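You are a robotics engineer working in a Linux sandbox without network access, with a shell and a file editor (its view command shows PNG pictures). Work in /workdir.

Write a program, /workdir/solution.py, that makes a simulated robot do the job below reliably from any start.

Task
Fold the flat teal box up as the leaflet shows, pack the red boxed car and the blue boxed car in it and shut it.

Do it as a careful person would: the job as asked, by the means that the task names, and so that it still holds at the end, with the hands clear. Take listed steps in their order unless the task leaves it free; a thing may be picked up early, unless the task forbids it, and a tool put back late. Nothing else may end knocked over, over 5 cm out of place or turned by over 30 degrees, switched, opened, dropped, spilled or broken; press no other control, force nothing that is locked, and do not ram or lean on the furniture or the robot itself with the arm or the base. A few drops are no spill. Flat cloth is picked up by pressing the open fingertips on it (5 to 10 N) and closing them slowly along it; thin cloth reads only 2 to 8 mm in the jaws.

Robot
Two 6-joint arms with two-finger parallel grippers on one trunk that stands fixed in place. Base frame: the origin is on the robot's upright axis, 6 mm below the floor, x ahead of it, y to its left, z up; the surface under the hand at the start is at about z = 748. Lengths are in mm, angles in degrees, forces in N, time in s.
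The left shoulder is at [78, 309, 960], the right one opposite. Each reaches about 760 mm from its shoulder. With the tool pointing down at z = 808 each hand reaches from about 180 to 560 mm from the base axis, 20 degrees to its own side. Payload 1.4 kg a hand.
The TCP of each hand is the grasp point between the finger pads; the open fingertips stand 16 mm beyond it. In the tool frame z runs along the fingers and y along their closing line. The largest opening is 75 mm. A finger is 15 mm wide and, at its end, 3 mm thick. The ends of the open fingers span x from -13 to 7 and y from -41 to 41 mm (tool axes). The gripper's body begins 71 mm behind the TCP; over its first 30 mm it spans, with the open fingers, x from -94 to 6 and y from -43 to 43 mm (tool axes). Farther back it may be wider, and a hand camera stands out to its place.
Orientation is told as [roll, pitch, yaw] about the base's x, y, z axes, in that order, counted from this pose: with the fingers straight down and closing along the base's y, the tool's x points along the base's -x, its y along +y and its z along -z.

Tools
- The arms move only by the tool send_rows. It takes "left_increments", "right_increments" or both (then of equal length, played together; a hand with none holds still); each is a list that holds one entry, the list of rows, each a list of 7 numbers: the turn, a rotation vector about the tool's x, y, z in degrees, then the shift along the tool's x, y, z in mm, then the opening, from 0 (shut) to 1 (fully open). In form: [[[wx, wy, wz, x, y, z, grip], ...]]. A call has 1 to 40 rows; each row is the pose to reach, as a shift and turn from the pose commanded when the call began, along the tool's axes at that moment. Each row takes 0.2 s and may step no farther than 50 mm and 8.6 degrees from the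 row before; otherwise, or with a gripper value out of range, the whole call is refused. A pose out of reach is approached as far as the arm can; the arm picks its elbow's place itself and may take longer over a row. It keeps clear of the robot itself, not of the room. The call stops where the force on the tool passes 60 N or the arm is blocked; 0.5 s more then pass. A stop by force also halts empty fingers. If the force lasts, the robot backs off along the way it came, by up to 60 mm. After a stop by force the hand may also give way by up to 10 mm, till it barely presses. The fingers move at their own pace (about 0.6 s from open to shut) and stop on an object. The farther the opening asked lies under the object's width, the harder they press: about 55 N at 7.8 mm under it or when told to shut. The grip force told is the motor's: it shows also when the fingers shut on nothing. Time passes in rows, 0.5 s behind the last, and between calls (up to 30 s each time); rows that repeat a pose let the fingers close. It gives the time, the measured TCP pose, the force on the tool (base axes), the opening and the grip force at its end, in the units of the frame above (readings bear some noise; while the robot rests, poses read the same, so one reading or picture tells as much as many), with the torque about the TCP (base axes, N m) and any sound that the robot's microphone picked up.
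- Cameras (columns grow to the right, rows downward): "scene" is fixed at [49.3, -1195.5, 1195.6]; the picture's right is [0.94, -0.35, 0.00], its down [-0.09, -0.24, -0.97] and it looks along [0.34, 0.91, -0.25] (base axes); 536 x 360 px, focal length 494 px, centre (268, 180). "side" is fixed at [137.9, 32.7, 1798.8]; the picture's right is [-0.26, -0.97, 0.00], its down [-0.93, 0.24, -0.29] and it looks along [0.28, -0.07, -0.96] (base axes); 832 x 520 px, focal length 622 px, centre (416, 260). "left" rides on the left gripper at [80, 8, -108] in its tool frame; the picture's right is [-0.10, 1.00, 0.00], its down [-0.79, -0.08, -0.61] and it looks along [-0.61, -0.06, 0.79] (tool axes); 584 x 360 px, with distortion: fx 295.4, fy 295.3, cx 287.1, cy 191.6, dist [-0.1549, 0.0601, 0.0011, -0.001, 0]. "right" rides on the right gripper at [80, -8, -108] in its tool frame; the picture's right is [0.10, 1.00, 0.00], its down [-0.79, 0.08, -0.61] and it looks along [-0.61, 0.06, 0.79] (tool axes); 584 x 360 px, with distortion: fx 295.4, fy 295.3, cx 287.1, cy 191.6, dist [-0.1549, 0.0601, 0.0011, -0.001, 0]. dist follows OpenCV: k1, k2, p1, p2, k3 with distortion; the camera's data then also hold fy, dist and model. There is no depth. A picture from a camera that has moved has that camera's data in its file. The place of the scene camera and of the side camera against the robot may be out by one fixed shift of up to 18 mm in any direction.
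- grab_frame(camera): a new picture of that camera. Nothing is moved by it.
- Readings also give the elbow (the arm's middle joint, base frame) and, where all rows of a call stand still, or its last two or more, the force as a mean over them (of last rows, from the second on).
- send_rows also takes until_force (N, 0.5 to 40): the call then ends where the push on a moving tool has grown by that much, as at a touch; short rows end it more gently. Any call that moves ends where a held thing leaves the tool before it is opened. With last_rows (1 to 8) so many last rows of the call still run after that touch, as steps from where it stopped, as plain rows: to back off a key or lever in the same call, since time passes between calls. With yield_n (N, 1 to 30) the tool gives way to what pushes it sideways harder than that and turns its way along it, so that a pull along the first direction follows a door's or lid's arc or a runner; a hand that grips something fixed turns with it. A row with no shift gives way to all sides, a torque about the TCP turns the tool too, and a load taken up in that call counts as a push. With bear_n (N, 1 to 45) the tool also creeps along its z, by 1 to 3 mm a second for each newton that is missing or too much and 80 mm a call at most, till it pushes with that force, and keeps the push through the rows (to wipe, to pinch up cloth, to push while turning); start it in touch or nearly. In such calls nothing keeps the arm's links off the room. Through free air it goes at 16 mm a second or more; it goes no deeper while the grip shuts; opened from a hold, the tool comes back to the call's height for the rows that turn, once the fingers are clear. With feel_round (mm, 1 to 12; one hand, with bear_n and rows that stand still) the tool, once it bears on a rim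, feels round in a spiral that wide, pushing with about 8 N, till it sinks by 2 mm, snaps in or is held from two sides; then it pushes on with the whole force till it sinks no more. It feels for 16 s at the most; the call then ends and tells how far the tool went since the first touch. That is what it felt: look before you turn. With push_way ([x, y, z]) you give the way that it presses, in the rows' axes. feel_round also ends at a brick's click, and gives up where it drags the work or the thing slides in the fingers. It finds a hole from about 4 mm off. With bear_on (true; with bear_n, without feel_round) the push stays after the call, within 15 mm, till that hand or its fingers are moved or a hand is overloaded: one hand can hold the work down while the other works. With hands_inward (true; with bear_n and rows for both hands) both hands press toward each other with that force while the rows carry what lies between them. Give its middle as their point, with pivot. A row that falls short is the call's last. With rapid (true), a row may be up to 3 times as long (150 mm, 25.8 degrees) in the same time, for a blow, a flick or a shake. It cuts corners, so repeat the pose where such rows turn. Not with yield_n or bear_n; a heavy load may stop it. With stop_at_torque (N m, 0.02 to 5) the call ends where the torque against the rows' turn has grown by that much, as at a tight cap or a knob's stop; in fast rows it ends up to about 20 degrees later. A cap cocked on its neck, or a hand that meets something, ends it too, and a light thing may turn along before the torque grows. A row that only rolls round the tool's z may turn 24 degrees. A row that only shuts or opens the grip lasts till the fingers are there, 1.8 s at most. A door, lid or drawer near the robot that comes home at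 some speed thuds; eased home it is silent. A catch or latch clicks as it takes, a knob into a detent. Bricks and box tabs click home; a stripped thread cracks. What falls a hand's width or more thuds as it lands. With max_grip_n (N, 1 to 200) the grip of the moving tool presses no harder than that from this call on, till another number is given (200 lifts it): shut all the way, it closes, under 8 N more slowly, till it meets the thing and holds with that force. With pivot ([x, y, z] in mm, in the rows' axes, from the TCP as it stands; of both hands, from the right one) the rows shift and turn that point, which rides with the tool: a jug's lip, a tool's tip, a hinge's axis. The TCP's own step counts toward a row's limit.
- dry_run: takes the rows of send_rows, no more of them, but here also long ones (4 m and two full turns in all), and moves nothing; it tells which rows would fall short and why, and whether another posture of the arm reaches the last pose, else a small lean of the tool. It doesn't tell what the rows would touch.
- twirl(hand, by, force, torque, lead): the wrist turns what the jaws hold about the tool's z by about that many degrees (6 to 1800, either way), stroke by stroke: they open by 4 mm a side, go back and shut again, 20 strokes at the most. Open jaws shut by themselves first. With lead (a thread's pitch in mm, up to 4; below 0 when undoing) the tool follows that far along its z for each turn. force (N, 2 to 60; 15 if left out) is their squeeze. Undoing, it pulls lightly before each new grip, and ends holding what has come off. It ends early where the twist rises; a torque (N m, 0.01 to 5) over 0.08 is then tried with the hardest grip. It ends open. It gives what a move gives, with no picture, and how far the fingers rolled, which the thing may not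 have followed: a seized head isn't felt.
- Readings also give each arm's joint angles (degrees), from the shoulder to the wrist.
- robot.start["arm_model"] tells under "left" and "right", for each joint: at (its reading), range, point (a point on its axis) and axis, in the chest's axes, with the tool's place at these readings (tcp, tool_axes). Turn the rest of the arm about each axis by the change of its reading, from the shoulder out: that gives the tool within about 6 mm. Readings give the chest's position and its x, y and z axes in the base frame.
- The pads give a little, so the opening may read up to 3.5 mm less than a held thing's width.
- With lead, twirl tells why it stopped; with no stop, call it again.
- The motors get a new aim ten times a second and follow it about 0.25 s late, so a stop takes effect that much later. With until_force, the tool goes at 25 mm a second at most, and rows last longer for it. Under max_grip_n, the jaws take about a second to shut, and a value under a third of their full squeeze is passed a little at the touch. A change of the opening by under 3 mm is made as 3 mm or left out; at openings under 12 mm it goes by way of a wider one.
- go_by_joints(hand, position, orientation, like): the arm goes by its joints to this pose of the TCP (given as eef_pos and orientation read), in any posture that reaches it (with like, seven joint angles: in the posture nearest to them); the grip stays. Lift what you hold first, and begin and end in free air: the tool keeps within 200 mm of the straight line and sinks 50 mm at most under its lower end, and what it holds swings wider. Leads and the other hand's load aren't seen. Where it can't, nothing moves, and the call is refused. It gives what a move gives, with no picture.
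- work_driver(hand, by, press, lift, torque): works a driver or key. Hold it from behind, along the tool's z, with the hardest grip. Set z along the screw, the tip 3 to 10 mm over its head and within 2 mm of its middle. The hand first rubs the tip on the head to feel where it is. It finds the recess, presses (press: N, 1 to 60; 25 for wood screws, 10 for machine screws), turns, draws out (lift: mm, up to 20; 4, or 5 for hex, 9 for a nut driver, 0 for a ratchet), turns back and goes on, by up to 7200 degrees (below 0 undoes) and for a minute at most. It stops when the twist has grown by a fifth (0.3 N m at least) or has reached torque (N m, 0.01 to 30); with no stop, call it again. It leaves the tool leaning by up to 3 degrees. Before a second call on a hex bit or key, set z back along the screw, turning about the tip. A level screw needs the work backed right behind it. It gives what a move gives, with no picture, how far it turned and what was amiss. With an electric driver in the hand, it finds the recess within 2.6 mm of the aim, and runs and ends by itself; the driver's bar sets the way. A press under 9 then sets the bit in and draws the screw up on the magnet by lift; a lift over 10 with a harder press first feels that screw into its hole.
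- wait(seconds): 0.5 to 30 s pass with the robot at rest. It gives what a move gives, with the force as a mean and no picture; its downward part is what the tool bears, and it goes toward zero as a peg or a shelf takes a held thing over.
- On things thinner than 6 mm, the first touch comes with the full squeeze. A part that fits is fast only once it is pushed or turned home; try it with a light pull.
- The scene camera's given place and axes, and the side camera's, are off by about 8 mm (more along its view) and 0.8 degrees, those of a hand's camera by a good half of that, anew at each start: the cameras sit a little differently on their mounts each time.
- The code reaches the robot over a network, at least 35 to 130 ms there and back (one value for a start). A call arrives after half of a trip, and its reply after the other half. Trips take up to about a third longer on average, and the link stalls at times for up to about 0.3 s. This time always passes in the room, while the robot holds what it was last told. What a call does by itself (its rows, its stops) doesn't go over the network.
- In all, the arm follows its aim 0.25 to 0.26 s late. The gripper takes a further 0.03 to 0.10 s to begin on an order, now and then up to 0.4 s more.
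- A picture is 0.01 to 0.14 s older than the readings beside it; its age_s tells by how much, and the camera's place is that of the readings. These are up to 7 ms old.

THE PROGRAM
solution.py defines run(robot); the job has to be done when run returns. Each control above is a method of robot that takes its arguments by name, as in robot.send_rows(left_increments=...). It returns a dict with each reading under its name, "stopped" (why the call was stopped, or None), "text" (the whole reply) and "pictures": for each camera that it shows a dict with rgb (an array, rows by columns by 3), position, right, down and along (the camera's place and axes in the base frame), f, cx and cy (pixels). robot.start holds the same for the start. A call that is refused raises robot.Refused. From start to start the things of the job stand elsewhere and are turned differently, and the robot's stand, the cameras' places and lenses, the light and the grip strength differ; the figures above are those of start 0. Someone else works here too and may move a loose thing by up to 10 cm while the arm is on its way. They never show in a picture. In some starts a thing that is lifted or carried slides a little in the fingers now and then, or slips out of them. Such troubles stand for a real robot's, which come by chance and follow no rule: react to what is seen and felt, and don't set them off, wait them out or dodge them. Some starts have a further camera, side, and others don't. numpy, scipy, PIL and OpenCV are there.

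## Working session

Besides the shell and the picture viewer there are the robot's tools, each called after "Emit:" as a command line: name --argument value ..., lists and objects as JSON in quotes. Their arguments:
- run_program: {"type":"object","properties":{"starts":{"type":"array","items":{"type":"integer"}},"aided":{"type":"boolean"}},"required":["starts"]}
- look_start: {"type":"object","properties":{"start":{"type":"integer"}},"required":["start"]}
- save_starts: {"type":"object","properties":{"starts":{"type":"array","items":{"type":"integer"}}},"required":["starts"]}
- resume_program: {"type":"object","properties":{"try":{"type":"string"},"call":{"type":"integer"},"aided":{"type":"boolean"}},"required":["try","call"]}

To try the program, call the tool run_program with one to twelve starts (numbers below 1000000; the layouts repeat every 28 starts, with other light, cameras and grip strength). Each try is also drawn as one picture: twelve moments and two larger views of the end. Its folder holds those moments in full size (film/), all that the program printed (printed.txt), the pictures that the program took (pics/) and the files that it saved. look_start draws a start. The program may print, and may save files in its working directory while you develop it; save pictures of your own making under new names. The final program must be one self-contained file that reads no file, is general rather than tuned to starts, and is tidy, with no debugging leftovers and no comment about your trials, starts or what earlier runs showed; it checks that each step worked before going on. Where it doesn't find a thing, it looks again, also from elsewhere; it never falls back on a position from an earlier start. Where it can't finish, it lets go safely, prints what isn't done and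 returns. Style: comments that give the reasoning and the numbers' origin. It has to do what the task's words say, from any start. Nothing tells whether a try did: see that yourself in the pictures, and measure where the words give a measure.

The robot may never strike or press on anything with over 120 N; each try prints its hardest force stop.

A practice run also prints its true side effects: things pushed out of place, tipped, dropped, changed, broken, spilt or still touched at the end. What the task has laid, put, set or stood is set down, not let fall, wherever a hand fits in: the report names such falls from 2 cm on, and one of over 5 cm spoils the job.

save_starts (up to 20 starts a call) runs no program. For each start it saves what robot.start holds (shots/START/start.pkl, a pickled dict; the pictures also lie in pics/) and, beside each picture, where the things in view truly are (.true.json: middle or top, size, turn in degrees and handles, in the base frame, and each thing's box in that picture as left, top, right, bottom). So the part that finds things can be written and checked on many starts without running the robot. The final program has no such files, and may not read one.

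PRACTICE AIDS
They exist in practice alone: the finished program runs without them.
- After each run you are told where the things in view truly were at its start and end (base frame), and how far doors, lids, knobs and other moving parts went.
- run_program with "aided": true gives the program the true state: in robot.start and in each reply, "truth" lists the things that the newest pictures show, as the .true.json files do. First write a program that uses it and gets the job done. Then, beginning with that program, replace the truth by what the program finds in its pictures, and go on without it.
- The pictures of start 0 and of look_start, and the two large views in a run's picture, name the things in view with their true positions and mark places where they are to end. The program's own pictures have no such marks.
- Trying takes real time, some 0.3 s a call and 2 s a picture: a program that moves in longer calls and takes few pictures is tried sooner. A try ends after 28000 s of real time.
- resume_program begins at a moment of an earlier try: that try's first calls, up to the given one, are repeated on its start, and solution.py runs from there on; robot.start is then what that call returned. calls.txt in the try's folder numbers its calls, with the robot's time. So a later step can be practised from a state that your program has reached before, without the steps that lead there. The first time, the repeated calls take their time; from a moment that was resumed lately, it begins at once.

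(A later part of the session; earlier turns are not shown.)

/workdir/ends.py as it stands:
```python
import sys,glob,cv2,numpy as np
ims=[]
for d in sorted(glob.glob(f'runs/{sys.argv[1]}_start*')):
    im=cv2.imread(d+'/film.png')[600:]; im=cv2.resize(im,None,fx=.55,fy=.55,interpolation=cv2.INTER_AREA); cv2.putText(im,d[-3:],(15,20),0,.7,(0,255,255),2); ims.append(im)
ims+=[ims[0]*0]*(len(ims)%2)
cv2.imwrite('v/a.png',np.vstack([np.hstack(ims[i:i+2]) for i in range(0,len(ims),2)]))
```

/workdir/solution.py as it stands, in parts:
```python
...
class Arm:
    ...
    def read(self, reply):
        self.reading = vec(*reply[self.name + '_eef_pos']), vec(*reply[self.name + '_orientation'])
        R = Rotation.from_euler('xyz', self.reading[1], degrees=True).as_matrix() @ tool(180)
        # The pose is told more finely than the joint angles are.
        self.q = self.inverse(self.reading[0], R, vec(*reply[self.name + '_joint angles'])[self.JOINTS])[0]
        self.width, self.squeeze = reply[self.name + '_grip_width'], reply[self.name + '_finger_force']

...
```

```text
truly, at the end (base frame, mm): flat teal box middle [331.0, 25.0, 745.0], turned -154.0 degrees; boxed car middle [357.0, 36.0, 762.0], turned -64.0 degrees; flat teal box inside top [332.0, 23.0, 747.0], turned -154.0 degrees; boxed car middle [308.0, 9.0, 762.0], turned -65.0 degrees; square mast middle [427.0, 359.0, 831.0], turned -90.0 degrees; battery cover middle [287.0, 321.0, 757.0], turned -90.0 degrees; flat teal box wall top middle [303.0, 84.0, 788.0], turned to 88.6 degrees (shut 90.0, open 0.0); flat teal box left front ear middle [347.0, 106.0, 767.0], turned to 89.5 degrees (shut 90.0, open 0.0); flat teal box front wall middle [301.0, 87.0, 767.0], turned to 89.3 degrees (shut 90.0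, open 0.0); flat teal box inner wall middle [304.0, 81.0, 767.0], turned to 90.4 degrees (shut 90.0, open 0.0); flat teal box lid flap middle [306.0, 77.0, 767.0], turned to 84.9 degrees (shut 90.0, open 0.0); flat teal box right back ear middle [313.0, -57.0, 767.0], turned to 89.4 degrees (shut 90.0, open 0.0); intake manifold middle [440.0, -441.0, 756.0], turned -90.0 degrees; flat teal box left side middle [401.0, 58.0, 767.0], turned to 89.5 degrees (shut 90.0, open 0.0); flat teal box left lid wing middle [398.0, 52.0, 770.0], turned to 91.0 degrees (shut 90.0, open 0.0); flat teal box lid middle [335.0, 19.0, 786.0], turned to 94.6 degrees (shut 90.0, open 0.0)
truly, parts that move: flat teal box right front ear turns from 90 (shut) to 0 (open) degrees: -0 at the start, -0 to 148 on the way, 89.5 at the end; flat teal box right side turns from 90 (shut) to 0 (open) degrees: 0 at the start, 0 to 121.3 on the way, 89.4 at the end; flat teal box left side turns from 90 (shut) to 0 (open) degrees: 0 at the start, 0 to 155.8 on the way, 89.5 at the end; flat teal box left front ear turns from 90 (shut) to 0 (open) degrees: -0 at the start, -59.5 to 139 on the way, 89.5 at the end; flat teal box front wall turns from 90 (shut) to 0 (open) degrees: -0 at the start, -0 to 90.7 on the way, 89.3 at the end; flat teal box wall top turns from 90 (shut) to 0 (open) degrees: -0 at the start, -0 to 90.1 on the way, 88.6 at the end; flat teal box inner wall turns from 90 (shut) to 0 (open) degrees: 0 at the start, 0 to 119.7 on the way, 90.4 at the end; flat teal box left back ear turns from 90 (shut) to 0 (open) degrees: 0 at the start, -59.5 to 172 on the way, 89.4 at the end
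the left wall is out of reach
the box has left its place
the box has left its place
the box has left its place
the box has left its place
The box is folded, packed and shut.

start 447: the program ran to its end; ended at 1007 s after 566 calls; force stops 0; side effects: none; picture: runs/126_start447/film.png
truly, at the start (base frame, mm): flat teal box middle [352.0, 36.0, 745.0], turned -109.0 degrees; boxed car middle [465.0, 217.0, 758.0], turned -138.0 degrees; flat teal box inside top [353.0, 35.0, 746.0], turned -109.0 degrees; boxed car middle [365.0, -216.0, 758.0], turned 68.0 degrees; flat teal box left front ear middle [297.0, 159.0, 745.0], turned to -0.0 degrees (shut 90.0, open 0.0); flat teal box left side middle [384.0, 128.0, 745.0], turned to 0.0 degrees (shut 90.0, open 0.0); carburetor middle [247.0, -468.0, 756.0], turned -92.0 degrees; crank pulley middle [255.0, -388.0, 752.0], turned -92.0 degrees; finned valve cover middle [357.0, -473.0, 753.0], turned -92.0 degrees; flat teal box front wall middle [266.0, 66.0, 745.0], turned to -0.0 degrees (shut 90.0, open 0.0); intake manifold middle [365.0, -393.0, 756.0], turned -92.0 degrees; flat teal box wall top middle [243.0, 74.0, 745.0], turned to -0.0 degrees (shut 90.0, open 0.0); square mast middle [379.0, 407.0, 825.0], turned -92.0 degrees; flat teal box left back ear middle [469.0, 98.0, 745.0], turned to 0.0 degrees (shut 90.0, open 0.0); flat teal box inner wall middle [219.0, 82.0, 745.0], turned to 0.0 degrees (shut 90.0, open 0.0); battery cover middle [238.0, 373.0, 756.0], turned -92.0 degrees
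truly, at the end (base frame, mm): flat teal box middle [331.0, 30.0, 745.0], turned -155.0 degrees; boxed car middle [359.0, 37.0, 761.0], turned 115.0 degrees; flat teal box inside top [332.0, 28.0, 746.0], turned -155.0 degrees; boxed car middle [304.0, 16.0, 761.0], turned 116.0 degrees; square mast middle [379.0, 407.0, 825.0], turned -92.0 degrees; battery cover middle [238.0, 373.0, 756.0], turned -92.0 degrees; flat teal box wall top middle [303.0, 90.0, 788.0], turned to 88.7 degrees (shut 90.0, open 0.0); intake manifold middle [365.0, -393.0, 756.0], turned -92.0 degrees; crank pulley middle [255.0, -388.0, 752.0], turned -92.0 degrees; flat teal box left front ear middle [348.0, 111.0, 767.0], turned to 89.5 degrees (shut 90.0, open 0.0); flat teal box front wall middle [302.0, 93.0, 767.0], turned to 89.3 degrees (shut 90.0, open 0.0); flat teal box inner wall middle [305.0, 86.0, 767.0], turned to 90.4 degrees (shut 90.0, open 0.0); flat teal box lid flap middle [307.0, 82.0, 767.0], turned to 84.9 degrees (shut 90.0, open 0.0); flat teal box right front ear middle [258.0, 69.0, 767.0], turned to 89.5 degrees (shut 90.0, open 0.0); block battery middle [241.0, 453.0, 754.0], turned -92.0 degrees; finned valve cover middle [357.0, -473.0, 753.0], turned -92.0 degrees
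truly, parts that move: flat teal box left front ear turns from 90 (shut) to 0 (open) degrees: -0 at the start, -73.1 to 149.5 on the way, 89.5 at the end; flat teal box left side turns from 90 (shut) to 0 (open) degrees: 0 at the start, 0 to 159.4 on the way, 89.7 at the end; flat teal box front wall turns from 90 (shut) to 0 (open) degrees: -0 at the start, -0 to 90.7 on the way, 89.3 at the end; flat teal box wall top turns from 90 (shut) to 0 (open) degrees: -0 at the start, -0 to 89.7 on the way, 88.7 at the end; flat teal box left back ear turns from 90 (shut) to 0 (open) degrees: 0 at the start, -73.1 to 172 on the way, 90.6 at the end; flat teal box inner wall turns from 90 (shut) to 0 (open) degrees: 0 at the start, 0 to 119.1 on the way, 90.4 at the end; flat teal box right back ear turns from 90 (shut) to 0 (open) degrees: 0 at the start, -0.5 to 172 on the way, 89.4 at the end; flat teal box back wall turns from 90 (shut) to 0 (open) degrees: -0 at the start, -1.9 to 90.6 on the way, 87.2 at the end
The box is folded, packed and shut.

start 448: the program ran to its end; ended at 854 s after 486 calls; force stops 0; side effects: none; picture: runs/126_start448/film.png
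truly, at the start (base frame, mm): flat teal box middle [366.0, -64.0, 747.0], turned -62.0 degrees; boxed car middle [387.0, 179.0, 760.0], turned -87.0 degrees; flat teal box inside top [367.0, -63.0, 749.0], turned -62.0 degrees; boxed car middle [489.0, -230.0, 760.0], turned -131.0 degrees; square mast middle [350.0, 336.0, 830.0], turned -86.0 degrees; start tree base middle [333.0, 505.0, 766.0], turned -86.0 degrees; knurled top nut middle [192.0, 440.0, 757.0], turned -176.0 degrees; block battery middle [207.0, 366.0, 756.0], turned -86.0 degrees; crank pulley middle [318.0, -469.0, 755.0], turned -86.0 degrees; white lamp pod middle [182.0, 529.0, 758.0], turned -86.0 degrees; carburetor middle [319.0, -549.0, 758.0], turned -86.0 degrees; battery cover middle [213.0, 286.0, 759.0], turned -86.0 degrees; start tree leaflet middle [531.0, 519.0, 879.0], turned -86.0 degrees; intake manifold middle [428.0, -461.0, 758.0], turned -86.0 degrees; finned valve cover middle [429.0, -541.0, 755.0], turned -86.0 degrees; flat teal box right front ear middle [330.0, -194.0, 747.0], turned to -0.0 degrees (shut 90.0, open 0.0)
truly, at the end (base frame, mm): flat teal box middle [334.0, 34.0, 747.0], turned -154.0 degrees; boxed car middle [365.0, 42.0, 763.0], turned -65.0 degrees; flat teal box inside top [335.0, 33.0, 749.0], turned -154.0 degrees; boxed car middle [310.0, 19.0, 763.0], turned -63.0 degrees; square mast middle [350.0, 336.0, 830.0], turned -86.0 degrees; battery cover middle [213.0, 286.0, 759.0], turned -86.0 degrees; flat teal box wall top middle [305.0, 93.0, 791.0], turned to 87.8 degrees (shut 90.0, open 0.0); flat teal box left front ear middle [349.0, 115.0, 769.0], turned to 89.5 degrees (shut 90.0, open 0.0); block battery middle [207.0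, 366.0, 756.0], turned -86.0 degrees; flat teal box front wall middle [303.0, 96.0, 769.0], turned to 89.3 degrees (shut 90.0, open 0.0); flat teal box inner wall middle [306.0, 90.0, 770.0], turned to 91.3 degrees (shut 90.0, open 0.0); flat teal box lid flap middle [308.0, 86.0, 772.0], turned to 86.0 degrees (shut 90.0, open 0.0); flat teal box right front ear middle [260.0, 71.0, 769.0], turned to 89.5 degrees (shut 90.0, open 0.0); flat teal box left side middle [403.0, 68.0, 769.0], turned to 89.2 degrees (shut 90.0, open 0.0); crank pulley middle [318.0, -469.0, 755.0], turned -86.0 degrees; flat teal box left lid wing middle [400.0, 61.0, 774.0], turned to 91.9 degrees (shut 90.0, open 0.0)
truly, parts that move: flat teal box right front ear turns from 90 (shut) to 0 (open) degrees: -0 at the start, -0 to 145 on the way, 89.5 at the end; flat teal box right side turns from 90 (shut) to 0 (open) degrees: 0 at the start, 0 to 133.2 on the way, 89.2 at the end; flat teal box inner wall turns from 90 (shut) to 0 (open) degrees: 0 at the start, 0 to 121 on the way, 91.3 at the end; flat teal box wall top turns from 90 (shut) to 0 (open) degrees: -0 at the start, -0 to 89.1 on the way, 87.8 at the end; flat teal box front wall turns from 90 (shut) to 0 (open) degrees: -0 at the start, -0 to 90.7 on the way, 89.3 at the end; flat teal box left back ear turns from 90 (shut) to 0 (open) degrees: 0 at the start, -38.5 to 172 on the way, 89.3 at the end; flat teal box left side turns from 90 (shut) to 0 (open) degrees: 0 at the start, 0 to 149.6 on the way, 89.2 at the end; flat teal box left lid wing turns from 90 (shut) to 0 (open) degrees: 0 at the start, 0 to 172 on the way, 91.9 at the end
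The box is folded, packed and shut.

start 449: the program ran to its end; ended at 957 s after 541 calls; force stops 0; side effects: none; picture: runs/126_start449/film.png
truly, at the start (base frame, mm): flat teal box middle [365.0, 24.0, 739.0], turned -106.0 degrees; boxed car middle [324.0, 232.0, 750.0], turned -9.0 degrees; flat teal box inside top [367.0, 23.0, 740.0], turned -106.0 degrees; boxed car middle [481.0, -252.0, 751.0], turned -96.0 degrees; flat teal box right side middle [338.0, -71.0, 739.0], turned to 0.0 degrees (shut 90.0, open 0.0); flat teal box right front ear middle [249.0, -45.0, 739.0], turned to -0.0 degrees (shut 90.0, open 0.0); flat teal box right back ear middle [425.0, -95.0, 739.0], turned to 0.0 degrees (shut 90.0, open 0.0); flat teal box wall top middle [254.0, 55.0, 739.0], turned to -0.0 degrees (shut 90.0, open 0.0); flat teal box inner wall middle [230.0, 62.0, 739.0], turned to 0.0 degrees (shut 90.0, open 0.0); flat teal box front wall middle [278.0, 49.0, 739.0], turned to -0.0 degrees (shut 90.0, open 0.0); flat teal box left front ear middle [303.0, 143.0, 739.0], turned to -0.0 degrees (shut 90.0, open 0.0); flat teal box back wall middle [452.0, -1.0, 739.0], turned to -0.0 degrees (shut 90.0, open 0.0); flat teal box right lid wing middle [513.0, -110.0, 739.0], turned to 0.0 degrees (shut 90.0, open 0.0); flat teal box left side middle [392.0, 118.0, 739.0], turned to 0.0 degrees (shut 90.0, open 0.0); flat teal box lid middle [535.0, -25.0, 739.0], turned to -0.0 degrees (shut 90.0, open 0.0); crank pulley middle [320.0, -347.0, 746.0], turned -91.0 degrees
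truly, at the end (base frame, mm): flat teal box middle [334.0, 30.0, 739.0], turned -155.0 degrees; boxed car middle [363.0, 40.0, 753.0], turned -65.0 degrees; flat teal box inside top [335.0, 29.0, 740.0], turned -155.0 degrees; boxed car middle [310.0, 12.0, 753.0], turned -65.0 degrees; crank pulley middle [320.0, -347.0, 746.0], turned -91.0 degrees; flat teal box wall top middle [306.0, 90.0, 782.0], turned to 88.2 degrees (shut 90.0, open 0.0); intake manifold middle [430.0, -349.0, 749.0], turned -91.0 degrees; flat teal box left front ear middle [351.0, 111.0, 761.0], turned to 89.5 degrees (shut 90.0, open 0.0); battery cover middle [283.0, 414.0, 750.0], turned -91.0 degrees; carburetor middle [314.0, -427.0, 750.0], turned -91.0 degrees; flat teal box front wall middle [305.0, 93.0, 760.0], turned to 89.3 degrees (shut 90.0, open 0.0); square mast middle [424.0, 452.0, 823.0], turned -91.0 degrees; flat teal box inner wall middle [308.0, 87.0, 761.0], turned to 90.9 degrees (shut 90.0, open 0.0); flat teal box lid flap middle [310.0, 82.0, 761.0], turned to 85.2 degrees (shut 90.0, open 0.0); flat teal box right front ear middle [261.0, 69.0, 761.0], turned to 89.5 degrees (shut 90.0, open 0.0); finned valve cover middle [424.0, -428.0, 747.0], turned -91.0 degrees
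truly, parts that move: flat teal box right side turns from 90 (shut) to 0 (open) degrees: 0 at the start, 0 to 136.3 on the way, 89.4 at the end; flat teal box right front ear turns from 90 (shut) to 0 (open) degrees: -0 at the start, -3.3 to 147.4 on the way, 89.5 at the end; flat teal box right back ear turns from 90 (shut) to 0 (open) degrees: 0 at the start, -3.3 to 171.9 on the way, 89.4 at the end; flat teal box wall top turns from 90 (shut) to 0 (open) degrees: -0 at the start, -0 to 89.3 on the way, 88.2 at the end; flat teal box inner wall turns from 90 (shut) to 0 (open) degrees: 0 at the start, 0 to 120.3 on the way, 90.9 at the end; flat teal box front wall turns from 90 (shut) to 0 (open) degrees: -0 at the start, -0 to 90.7 on the way, 89.3 at the end; flat teal box left front ear turns from 90 (shut) to 0 (open) degrees: -0 at the start, -58.8 to 145.4 on the way, 89.5 at the end; flat teal box back wall turns from 90 (shut) to 0 (open) degrees: -0 at the start, -1.3 to 90.6 on the way, 87.2 at the end
stopped in row 9 (right hand): the held thing left the tool; the commanded pose is now the measured
The box is folded, packed and shut.

start 450: the program ran to its end; ended at 1215 s after 694 calls; force stops 0; side effects: none; picture: runs/126_start450/film.png
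truly, at the start (base frame, mm): flat teal box middle [280.0, 84.0, 733.0], turned -74.0 degrees; boxed car middle [374.0, 375.0, 747.0], turned -167.0 degrees; flat teal box inside top [282.0, 84.0, 735.0], turned -74.0 degrees; boxed car middle [282.0, -123.0, 747.0], turned -169.0 degrees; flat teal box right side middle [307.0, -11.0, 733.0], turned to 0.0 degrees (shut 90.0, open 0.0); flat teal box right front ear middle [218.0, -36.0, 733.0], turned to -0.0 degrees (shut 90.0, open 0.0); flat teal box left back ear middle [340.0, 203.0, 733.0], turned to 0.0 degrees (shut 90.0, open 0.0); flat teal box front wall middle [193.0, 59.0, 733.0], turned to -0.0 degrees (shut 90.0, open 0.0); flat teal box right back ear middle [394.0, 14.0, 733.0], turned to 0.0 degrees (shut 90.0, open 0.0); flat teal box left side middle [253.0, 178.0, 733.0], turned to 0.0 degrees (shut 90.0, open 0.0); flat teal box wall top middle [169.0, 52.0, 733.0], turned to -0.0 degrees (shut 90.0, open 0.0); flat teal box inner wall middle [145.0, 45.0, 733.0], turned to 0.0 degrees (shut 90.0, open 0.0); flat teal box left lid wing middle [428.0, 218.0, 733.0], turned to 0.0 degrees (shut 90.0, open 0.0); flat teal box back wall middle [368.0, 109.0, 733.0], turned to -0.0 degrees (shut 90.0, open 0.0); flat teal box left front ear middle [164.0, 153.0, 733.0], turned to -0.0 degrees (shut 90.0, open 0.0); flat teal box lid middle [450.0, 132.0, 733.0], turned to -0.0 degrees (shut 90.0, open 0.0)
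truly, at the end (base frame, mm): flat teal box middle [334.0, 36.0, 733.0], turned -155.0 degrees; boxed car middle [364.0, 41.0, 750.0], turned 115.0 degrees; flat teal box inside top [335.0, 35.0, 735.0], turned -155.0 degrees; boxed car middle [310.0, 17.0, 750.0], turned -66.0 degrees; crank pulley middle [286.0, -285.0, 740.0], turned -86.0 degrees; intake manifold middle [395.0, -277.0, 744.0], turned -86.0 degrees; carburetor middle [287.0, -365.0, 744.0], turned -86.0 degrees; flat teal box wall top middle [306.0, 96.0, 777.0], turned to 87.9 degrees (shut 90.0, open 0.0); finned valve cover middle [396.0, -357.0, 741.0], turned -86.0 degrees; flat teal box left front ear middle [351.0, 117.0, 755.0], turned to 89.5 degrees (shut 90.0, open 0.0); flat teal box front wall middle [305.0, 99.0, 755.0], turned to 89.3 degrees (shut 90.0, open 0.0); flat teal box inner wall middle [308.0, 93.0, 755.0], turned to 91.2 degrees (shut 90.0, open 0.0); flat teal box lid flap middle [310.0, 89.0, 757.0], turned to 85.7 degrees (shut 90.0, open 0.0); flat teal box right front ear middle [261.0, 75.0, 755.0], turned to 89.5 degrees (shut 90.0, open 0.0); flat teal box left side middle [404.0, 69.0, 755.0], turned to 89.3 degrees (shut 90.0, open 0.0); flat teal box left lid wing middle [402.0, 63.0, 759.0], turned to 88.8 degrees (shut 90.0, open 0.0)
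truly, parts that move: flat teal box right side turns from 90 (shut) to 0 (open) degrees: 0 at the start, 0 to 127.9 on the way, 89.3 at the end; flat teal box right front ear turns from 90 (shut) to 0 (open) degrees: -0 at the start, -0 to 146.2 on the way, 89.5 at the end; flat teal box left back ear turns from 90 (shut) to 0 (open) degrees: 0 at the start, -43.3 to 171.9 on the way, 89.3 at the end; flat teal box front wall turns from 90 (shut) to 0 (open) degrees: -0 at the start, -0 to 90.7 on the way, 89.3 at the end; flat teal box right back ear turns from 90 (shut) to 0 (open) degrees: 0 at the start, -0.4 to 172 on the way, 89.3 at the end; flat teal box left side turns from 90 (shut) to 0 (open) degrees: 0 at the start, 0 to 151 on the way, 89.3 at the end; flat teal box wall top turns from 90 (shut) to 0 (open) degrees: -0 at the start, -0 to 89.1 on the way, 87.9 at the end; flat teal box inner wall turns from 90 (shut) to 0 (open) degrees: 0 at the start, 0 to 121 on the way, 91.2 at the end
no hand can take hold of a wall
no hand can take hold of a wall
the right wall is out of reach
The box is folded, packed and shut.

start 451: the program ran to its end; ended at 1036 s after 580 calls; force stops 0; side effects: none; picture: runs/126_start451/film.png
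truly, at the start (base frame, mm): flat teal box middle [362.0, 52.0, 741.0], turned -73.0 degrees; boxed car middle [386.0, 266.0, 755.0], turned -136.0 degrees; flat teal box inside top [364.0, 53.0, 743.0], turned -73.0 degrees; boxed car middle [335.0, -150.0, 755.0], turned 76.0 degrees; flat teal box right front ear middle [302.0, -68.0, 741.0], turned to -0.0 degrees (shut 90.0, open 0.0); flat teal box right side middle [391.0, -42.0, 741.0], turned to 0.0 degrees (shut 90.0, open 0.0); block battery middle [290.0, 472.0, 750.0], turned -92.0 degrees; knurled top nut middle [284.0, 547.0, 751.0], turned 178.0 degrees; battery cover middle [287.0, 392.0, 752.0], turned -92.0 degrees; flat teal box front wall middle [275.0, 26.0, 741.0], turned to -0.0 degrees (shut 90.0, open 0.0); flat teal box wall top middle [252.0, 19.0, 741.0], turned to -0.0 degrees (shut 90.0, open 0.0); square mast middle [429.0, 426.0, 820.0], turned -92.0 degrees; flat teal box inner wall middle [228.0, 11.0, 741.0], turned to 0.0 degrees (shut 90.0, open 0.0); white lamp pod middle [284.0, 637.0, 752.0], turned -92.0 degrees; flat teal box right back ear middle [477.0, -15.0, 741.0], turned to 0.0 degrees (shut 90.0, open 0.0); flat teal box back wall middle [449.0, 79.0, 741.0], turned to -0.0 degrees (shut 90.0, open 0.0)
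truly, at the end (base frame, mm): flat teal box middle [337.0, 30.0, 741.0], turned -155.0 degrees; boxed car middle [365.0, 37.0, 758.0], turned 115.0 degrees; flat teal box inside top [338.0, 29.0, 743.0], turned -155.0 degrees; boxed car middle [315.0, 11.0, 758.0], turned 114.0 degrees; crank pulley middle [304.0, -369.0, 748.0], turned -92.0 degrees; battery cover middle [287.0, 392.0, 752.0], turned -92.0 degrees; square mast middle [429.0, 426.0, 820.0], turned -92.0 degrees; flat teal box wall top middle [310.0, 90.0, 784.0], turned to 88.5 degrees (shut 90.0, open 0.0); flat teal box left front ear middle [355.0, 111.0, 763.0], turned to 89.5 degrees (shut 90.0, open 0.0); intake manifold middle [414.0, -374.0, 751.0], turned -92.0 degrees; flat teal box front wall middle [308.0, 93.0, 763.0], turned to 89.3 degrees (shut 90.0, open 0.0); flat teal box inner wall middle [311.0, 87.0, 763.0], turned to 90.5 degrees (shut 90.0, open 0.0); flat teal box lid flap middle [313.0, 83.0, 762.0], turned to 84.5 degrees (shut 90.0, open 0.0); carburetor middle [295.0, -449.0, 752.0], turned -92.0 degrees; flat teal box right front ear middle [265.0, 69.0, 763.0], turned to 89.5 degrees (shut 90.0, open 0.0); flat teal box right back ear middle [317.0, -52.0, 763.0], turned to 89.4 degrees (shut 90.0, open 0.0)
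truly, parts that move: flat teal box right front ear turns from 90 (shut) to 0 (open) degrees: -0 at the start, -0 to 147.6 on the way, 89.5 at the end; flat teal box right side turns from 90 (shut) to 0 (open) degrees: 0 at the start, 0 to 132.8 on the way, 89.6 at the end; flat teal box front wall turns from 90 (shut) to 0 (open) degrees: -0 at the start, -0 to 90.7 on the way, 89.3 at the end; flat teal box wall top turns from 90 (shut) to 0 (open) degrees: -0 at the start, -0 to 90 on the way, 88.5 at the end; flat teal box inner wall turns from 90 (shut) to 0 (open) degrees: 0 at the start, 0 to 119.8 on the way, 90.5 at the end; flat teal box right back ear turns from 90 (shut) to 0 (open) degrees: 0 at the start, -0.6 to 172 on the way, 89.4 at the end; flat teal box back wall turns from 90 (shut) to 0 (open) degrees: -0 at the start, -0.8 to 90.6 on the way, 87.2 at the end; flat teal box left side turns from 90 (shut) to 0 (open) degrees: 0 at the start, 0 to 150.2 on the way, 89.6 at the end
the fingers did not get down beside the red car
the left wall is out of reach
the left wall is out of reach
The box is folded, packed and shut.

start 469: the program ran to its end; ended at 1377 s after 909 calls; force stops 0; side effects: none; picture: runs/126_start469/film.png
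truly, at the start (base frame, mm): flat teal box middle [359.0, 41.0, 740.0], turned -57.0 degrees; boxed car middle [333.0, 281.0, 752.0], turned -123.0 degrees; flat teal box inside top [360.0, 42.0, 741.0], turned -57.0 degrees; boxed car middle [581.0, -140.0, 752.0], turned -36.0 degrees; carburetor middle [339.0, -410.0, 750.0], turned -89.0 degrees; battery cover middle [286.0, 430.0, 752.0], turned -89.0 degrees; block battery middle [285.0, 510.0, 748.0], turned -89.0 degrees; finned valve cover middle [449.0, -409.0, 748.0], turned -89.0 degrees; square mast middle [426.0, 471.0, 830.0], turned -89.0 degrees; knurled top nut middle [274.0, 585.0, 750.0], turned -179.0 degrees; crank pulley middle [343.0, -330.0, 746.0], turned -89.0 degrees; intake manifold middle [453.0, -329.0, 750.0], turned -89.0 degrees; white lamp pod middle [270.0, 675.0, 750.0], turned -89.0 degrees; model engine leaflet middle [629.0, -537.0, 871.0], turned -89.0 degrees; start tree base middle [419.0, 641.0, 760.0], turned -89.0 degrees; flat teal box left back ear middle [381.0, 172.0, 740.0], turned to 0.0 degrees (shut 90.0, open 0.0)
truly, at the end (base frame, mm): flat teal box middle [336.0, 28.0, 740.0], turned -157.0 degrees; boxed car middle [364.0, 33.0, 755.0], turned 113.0 degrees; flat teal box inside top [336.0, 26.0, 741.0], turned -157.0 degrees; boxed car middle [312.0, 9.0, 755.0], turned 113.0 degrees; crank pulley middle [343.0, -330.0, 746.0], turned -89.0 degrees; flat teal box wall top middle [309.0, 88.0, 783.0], turned to 92.4 degrees (shut 90.0, open 0.0); carburetor middle [339.0, -410.0, 750.0], turned -89.0 degrees; flat teal box left front ear middle [355.0, 108.0, 761.0], turned to 89.5 degrees (shut 90.0, open 0.0); intake manifold middle [453.0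, -329.0, 750.0], turned -89.0 degrees; flat teal box front wall middle [308.0, 91.0, 761.0], turned to 89.3 degrees (shut 90.0, open 0.0); battery cover middle [286.0, 430.0, 752.0], turned -89.0 degrees; flat teal box inner wall middle [311.0, 85.0, 761.0], turned to 86.7 degrees (shut 90.0, open 0.0); flat teal box lid flap middle [313.0, 80.0, 759.0], turned to 83.9 degrees (shut 90.0, open 0.0); square mast middle [426.0, 471.0, 830.0], turned -89.0 degrees; flat teal box right front ear middle [264.0, 68.0, 761.0], turned to 89.5 degrees (shut 90.0, open 0.0); flat teal box right back ear middle [314.0, -54.0, 761.0], turned to 89.3 degrees (shut 90.0, open 0.0)
truly, parts that move: flat teal box left back ear turns from 90 (shut) to 0 (open) degrees: 0 at the start, -75 to 172 on the way, 89.3 at the end; flat teal box left side turns from 90 (shut) to 0 (open) degrees: 0 at the start, 0 to 159.8 on the way, 89.7 at the end; flat teal box left lid wing turns from 90 (shut) to 0 (open) degrees: 0 at the start, 0 to 172 on the way, 88.9 at the end; flat teal box right front ear turns from 90 (shut) to 0 (open) degrees: -0 at the start, -1 to 146.6 on the way, 89.5 at the end; flat teal box left front ear turns from 90 (shut) to 0 (open) degrees: -0 at the start, -75 to 144.4 on the way, 89.5 at the end; flat teal box back wall turns from 90 (shut) to 0 (open) degrees: -0 at the start, -1.4 to 90.6 on the way, 87.3 at the end; flat teal box front wall turns from 90 (shut) to 0 (open) degrees: -0 at the start, -0 to 90.7 on the way, 89.3 at the end; flat teal box lid turns from 90 (shut) to 0 (open) degrees: -0 at the start, -0.3 to 95.7 on the way, 95.6 at the end
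stopped in row 2 (right hand): the held thing left the tool; the commanded pose is now the measured
stopped in row 2 (right hand): the held thing left the tool; the commanded pose is now the measured
the blue car has left the fingers
stopped in row 7 (left hand): the held thing left the tool; the commanded pose is now the measured
stopped in row 9 (right hand): the held thing left the tool; the commanded pose is now the measured
The box is folded, packed and shut.
```

```bash
cd /workdir && cmp solution.py final.py && echo same && wc -l solution.py && python ends.py 126 && ls runs/126_start445/pics/*.png | tail -10
```

```text
same
2004 solution.py
runs/126_start445/pics/496_right.png
runs/126_start445/pics/529_right.png
runs/126_start445/pics/531_right.png
runs/126_start445/pics/539_right.png
runs/126_start445/pics/541_right.png
runs/126_start445/pics/545_left.png
runs/126_start445/pics/548_right.png
runs/126_start445/pics/558_left.png
runs/126_start445/pics/575_left.png
runs/126_start445/pics/578_right.png
```

View /workdir/v/a.png

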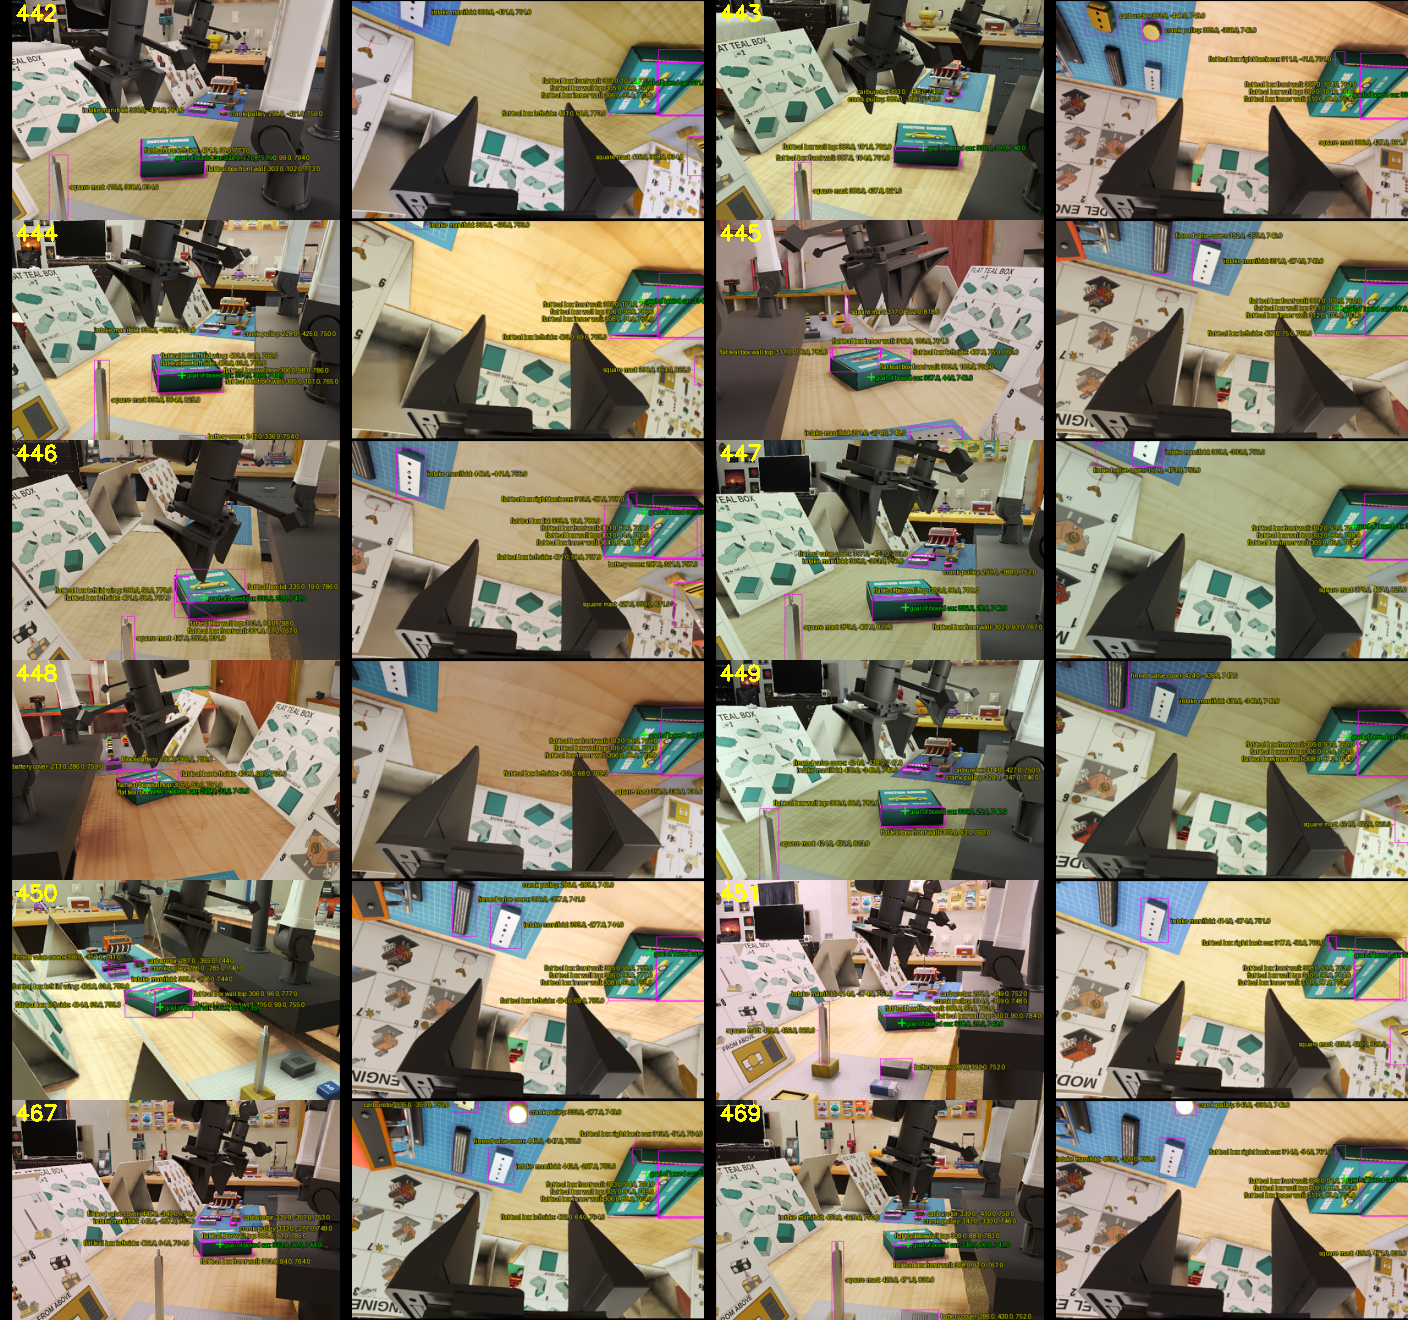

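View /workdir/runs/126_start445/pics/541_right.png

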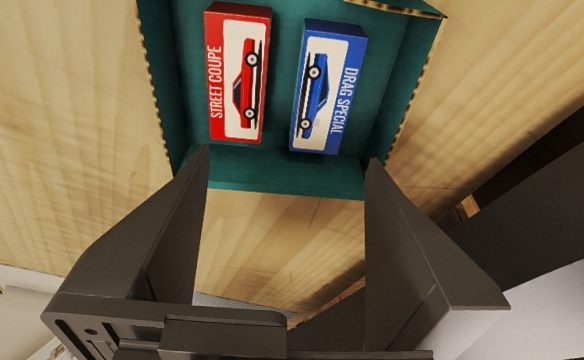

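```bash
cd /workdir && for d in runs/126_start*; do echo "== $d"; cat $d/printed.txt | cut -c1-200; done; python -c "import ast;ast.parse(open('solution.py').read());print('parses')"; grep -nE "open\(|pickle|np\.load|imread|imwrite|truth|DEV" solution.py
```

```text
== runs/126_start442
The box is folded, packed and shut.
== runs/126_start443
stopped in row 7 (left hand): the held thing left the tool; the commanded pose is now the measured
go_by_joints was refused: it found no way there; nothing moved
The box is folded, packed and shut.
== runs/126_start444
the right wall is out of reach
The box is folded, packed and shut.
== runs/126_start445
stopped in row 13 (right hand): the arm was blocked; the commanded pose is now the measured
The box is folded, packed and shut.
== runs/126_start446
the left wall is out of reach
the box has left its place
the box has left its place
the box has left its place
the box has left its place
The box is folded, packed and shut.
== runs/126_start447
The box is folded, packed and shut.
== runs/126_start448
The box is folded, packed and shut.
== runs/126_start449
stopped in row 9 (right hand): the held thing left the tool; the commanded pose is now the measured
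The box is folded, packed and shut.
== runs/126_start450
no hand can take hold of a wall
no hand can take hold of a wall
the right wall is out of reach
The box is folded, packed and shut.
== runs/126_start451
the fingers did not get down beside the red car
the left wall is out of reach
the left wall is out of reach
The box is folded, packed and shut.
== runs/126_start467
The box is folded, packed and shut.
== runs/126_start469
stopped in row 2 (right hand): the held thing left the tool; the commanded pose is now the measured
stopped in row 2 (right hand): the held thing left the tool; the commanded pose is now the measured
the blue car has left the fingers
stopped in row 7 (left hand): the held thing left the tool; the commanded pose is now the measured
stopped in row 9 (right hand): the held thing left the tool; the commanded pose is now the measured
The box is folded, packed and shut.
parses
```

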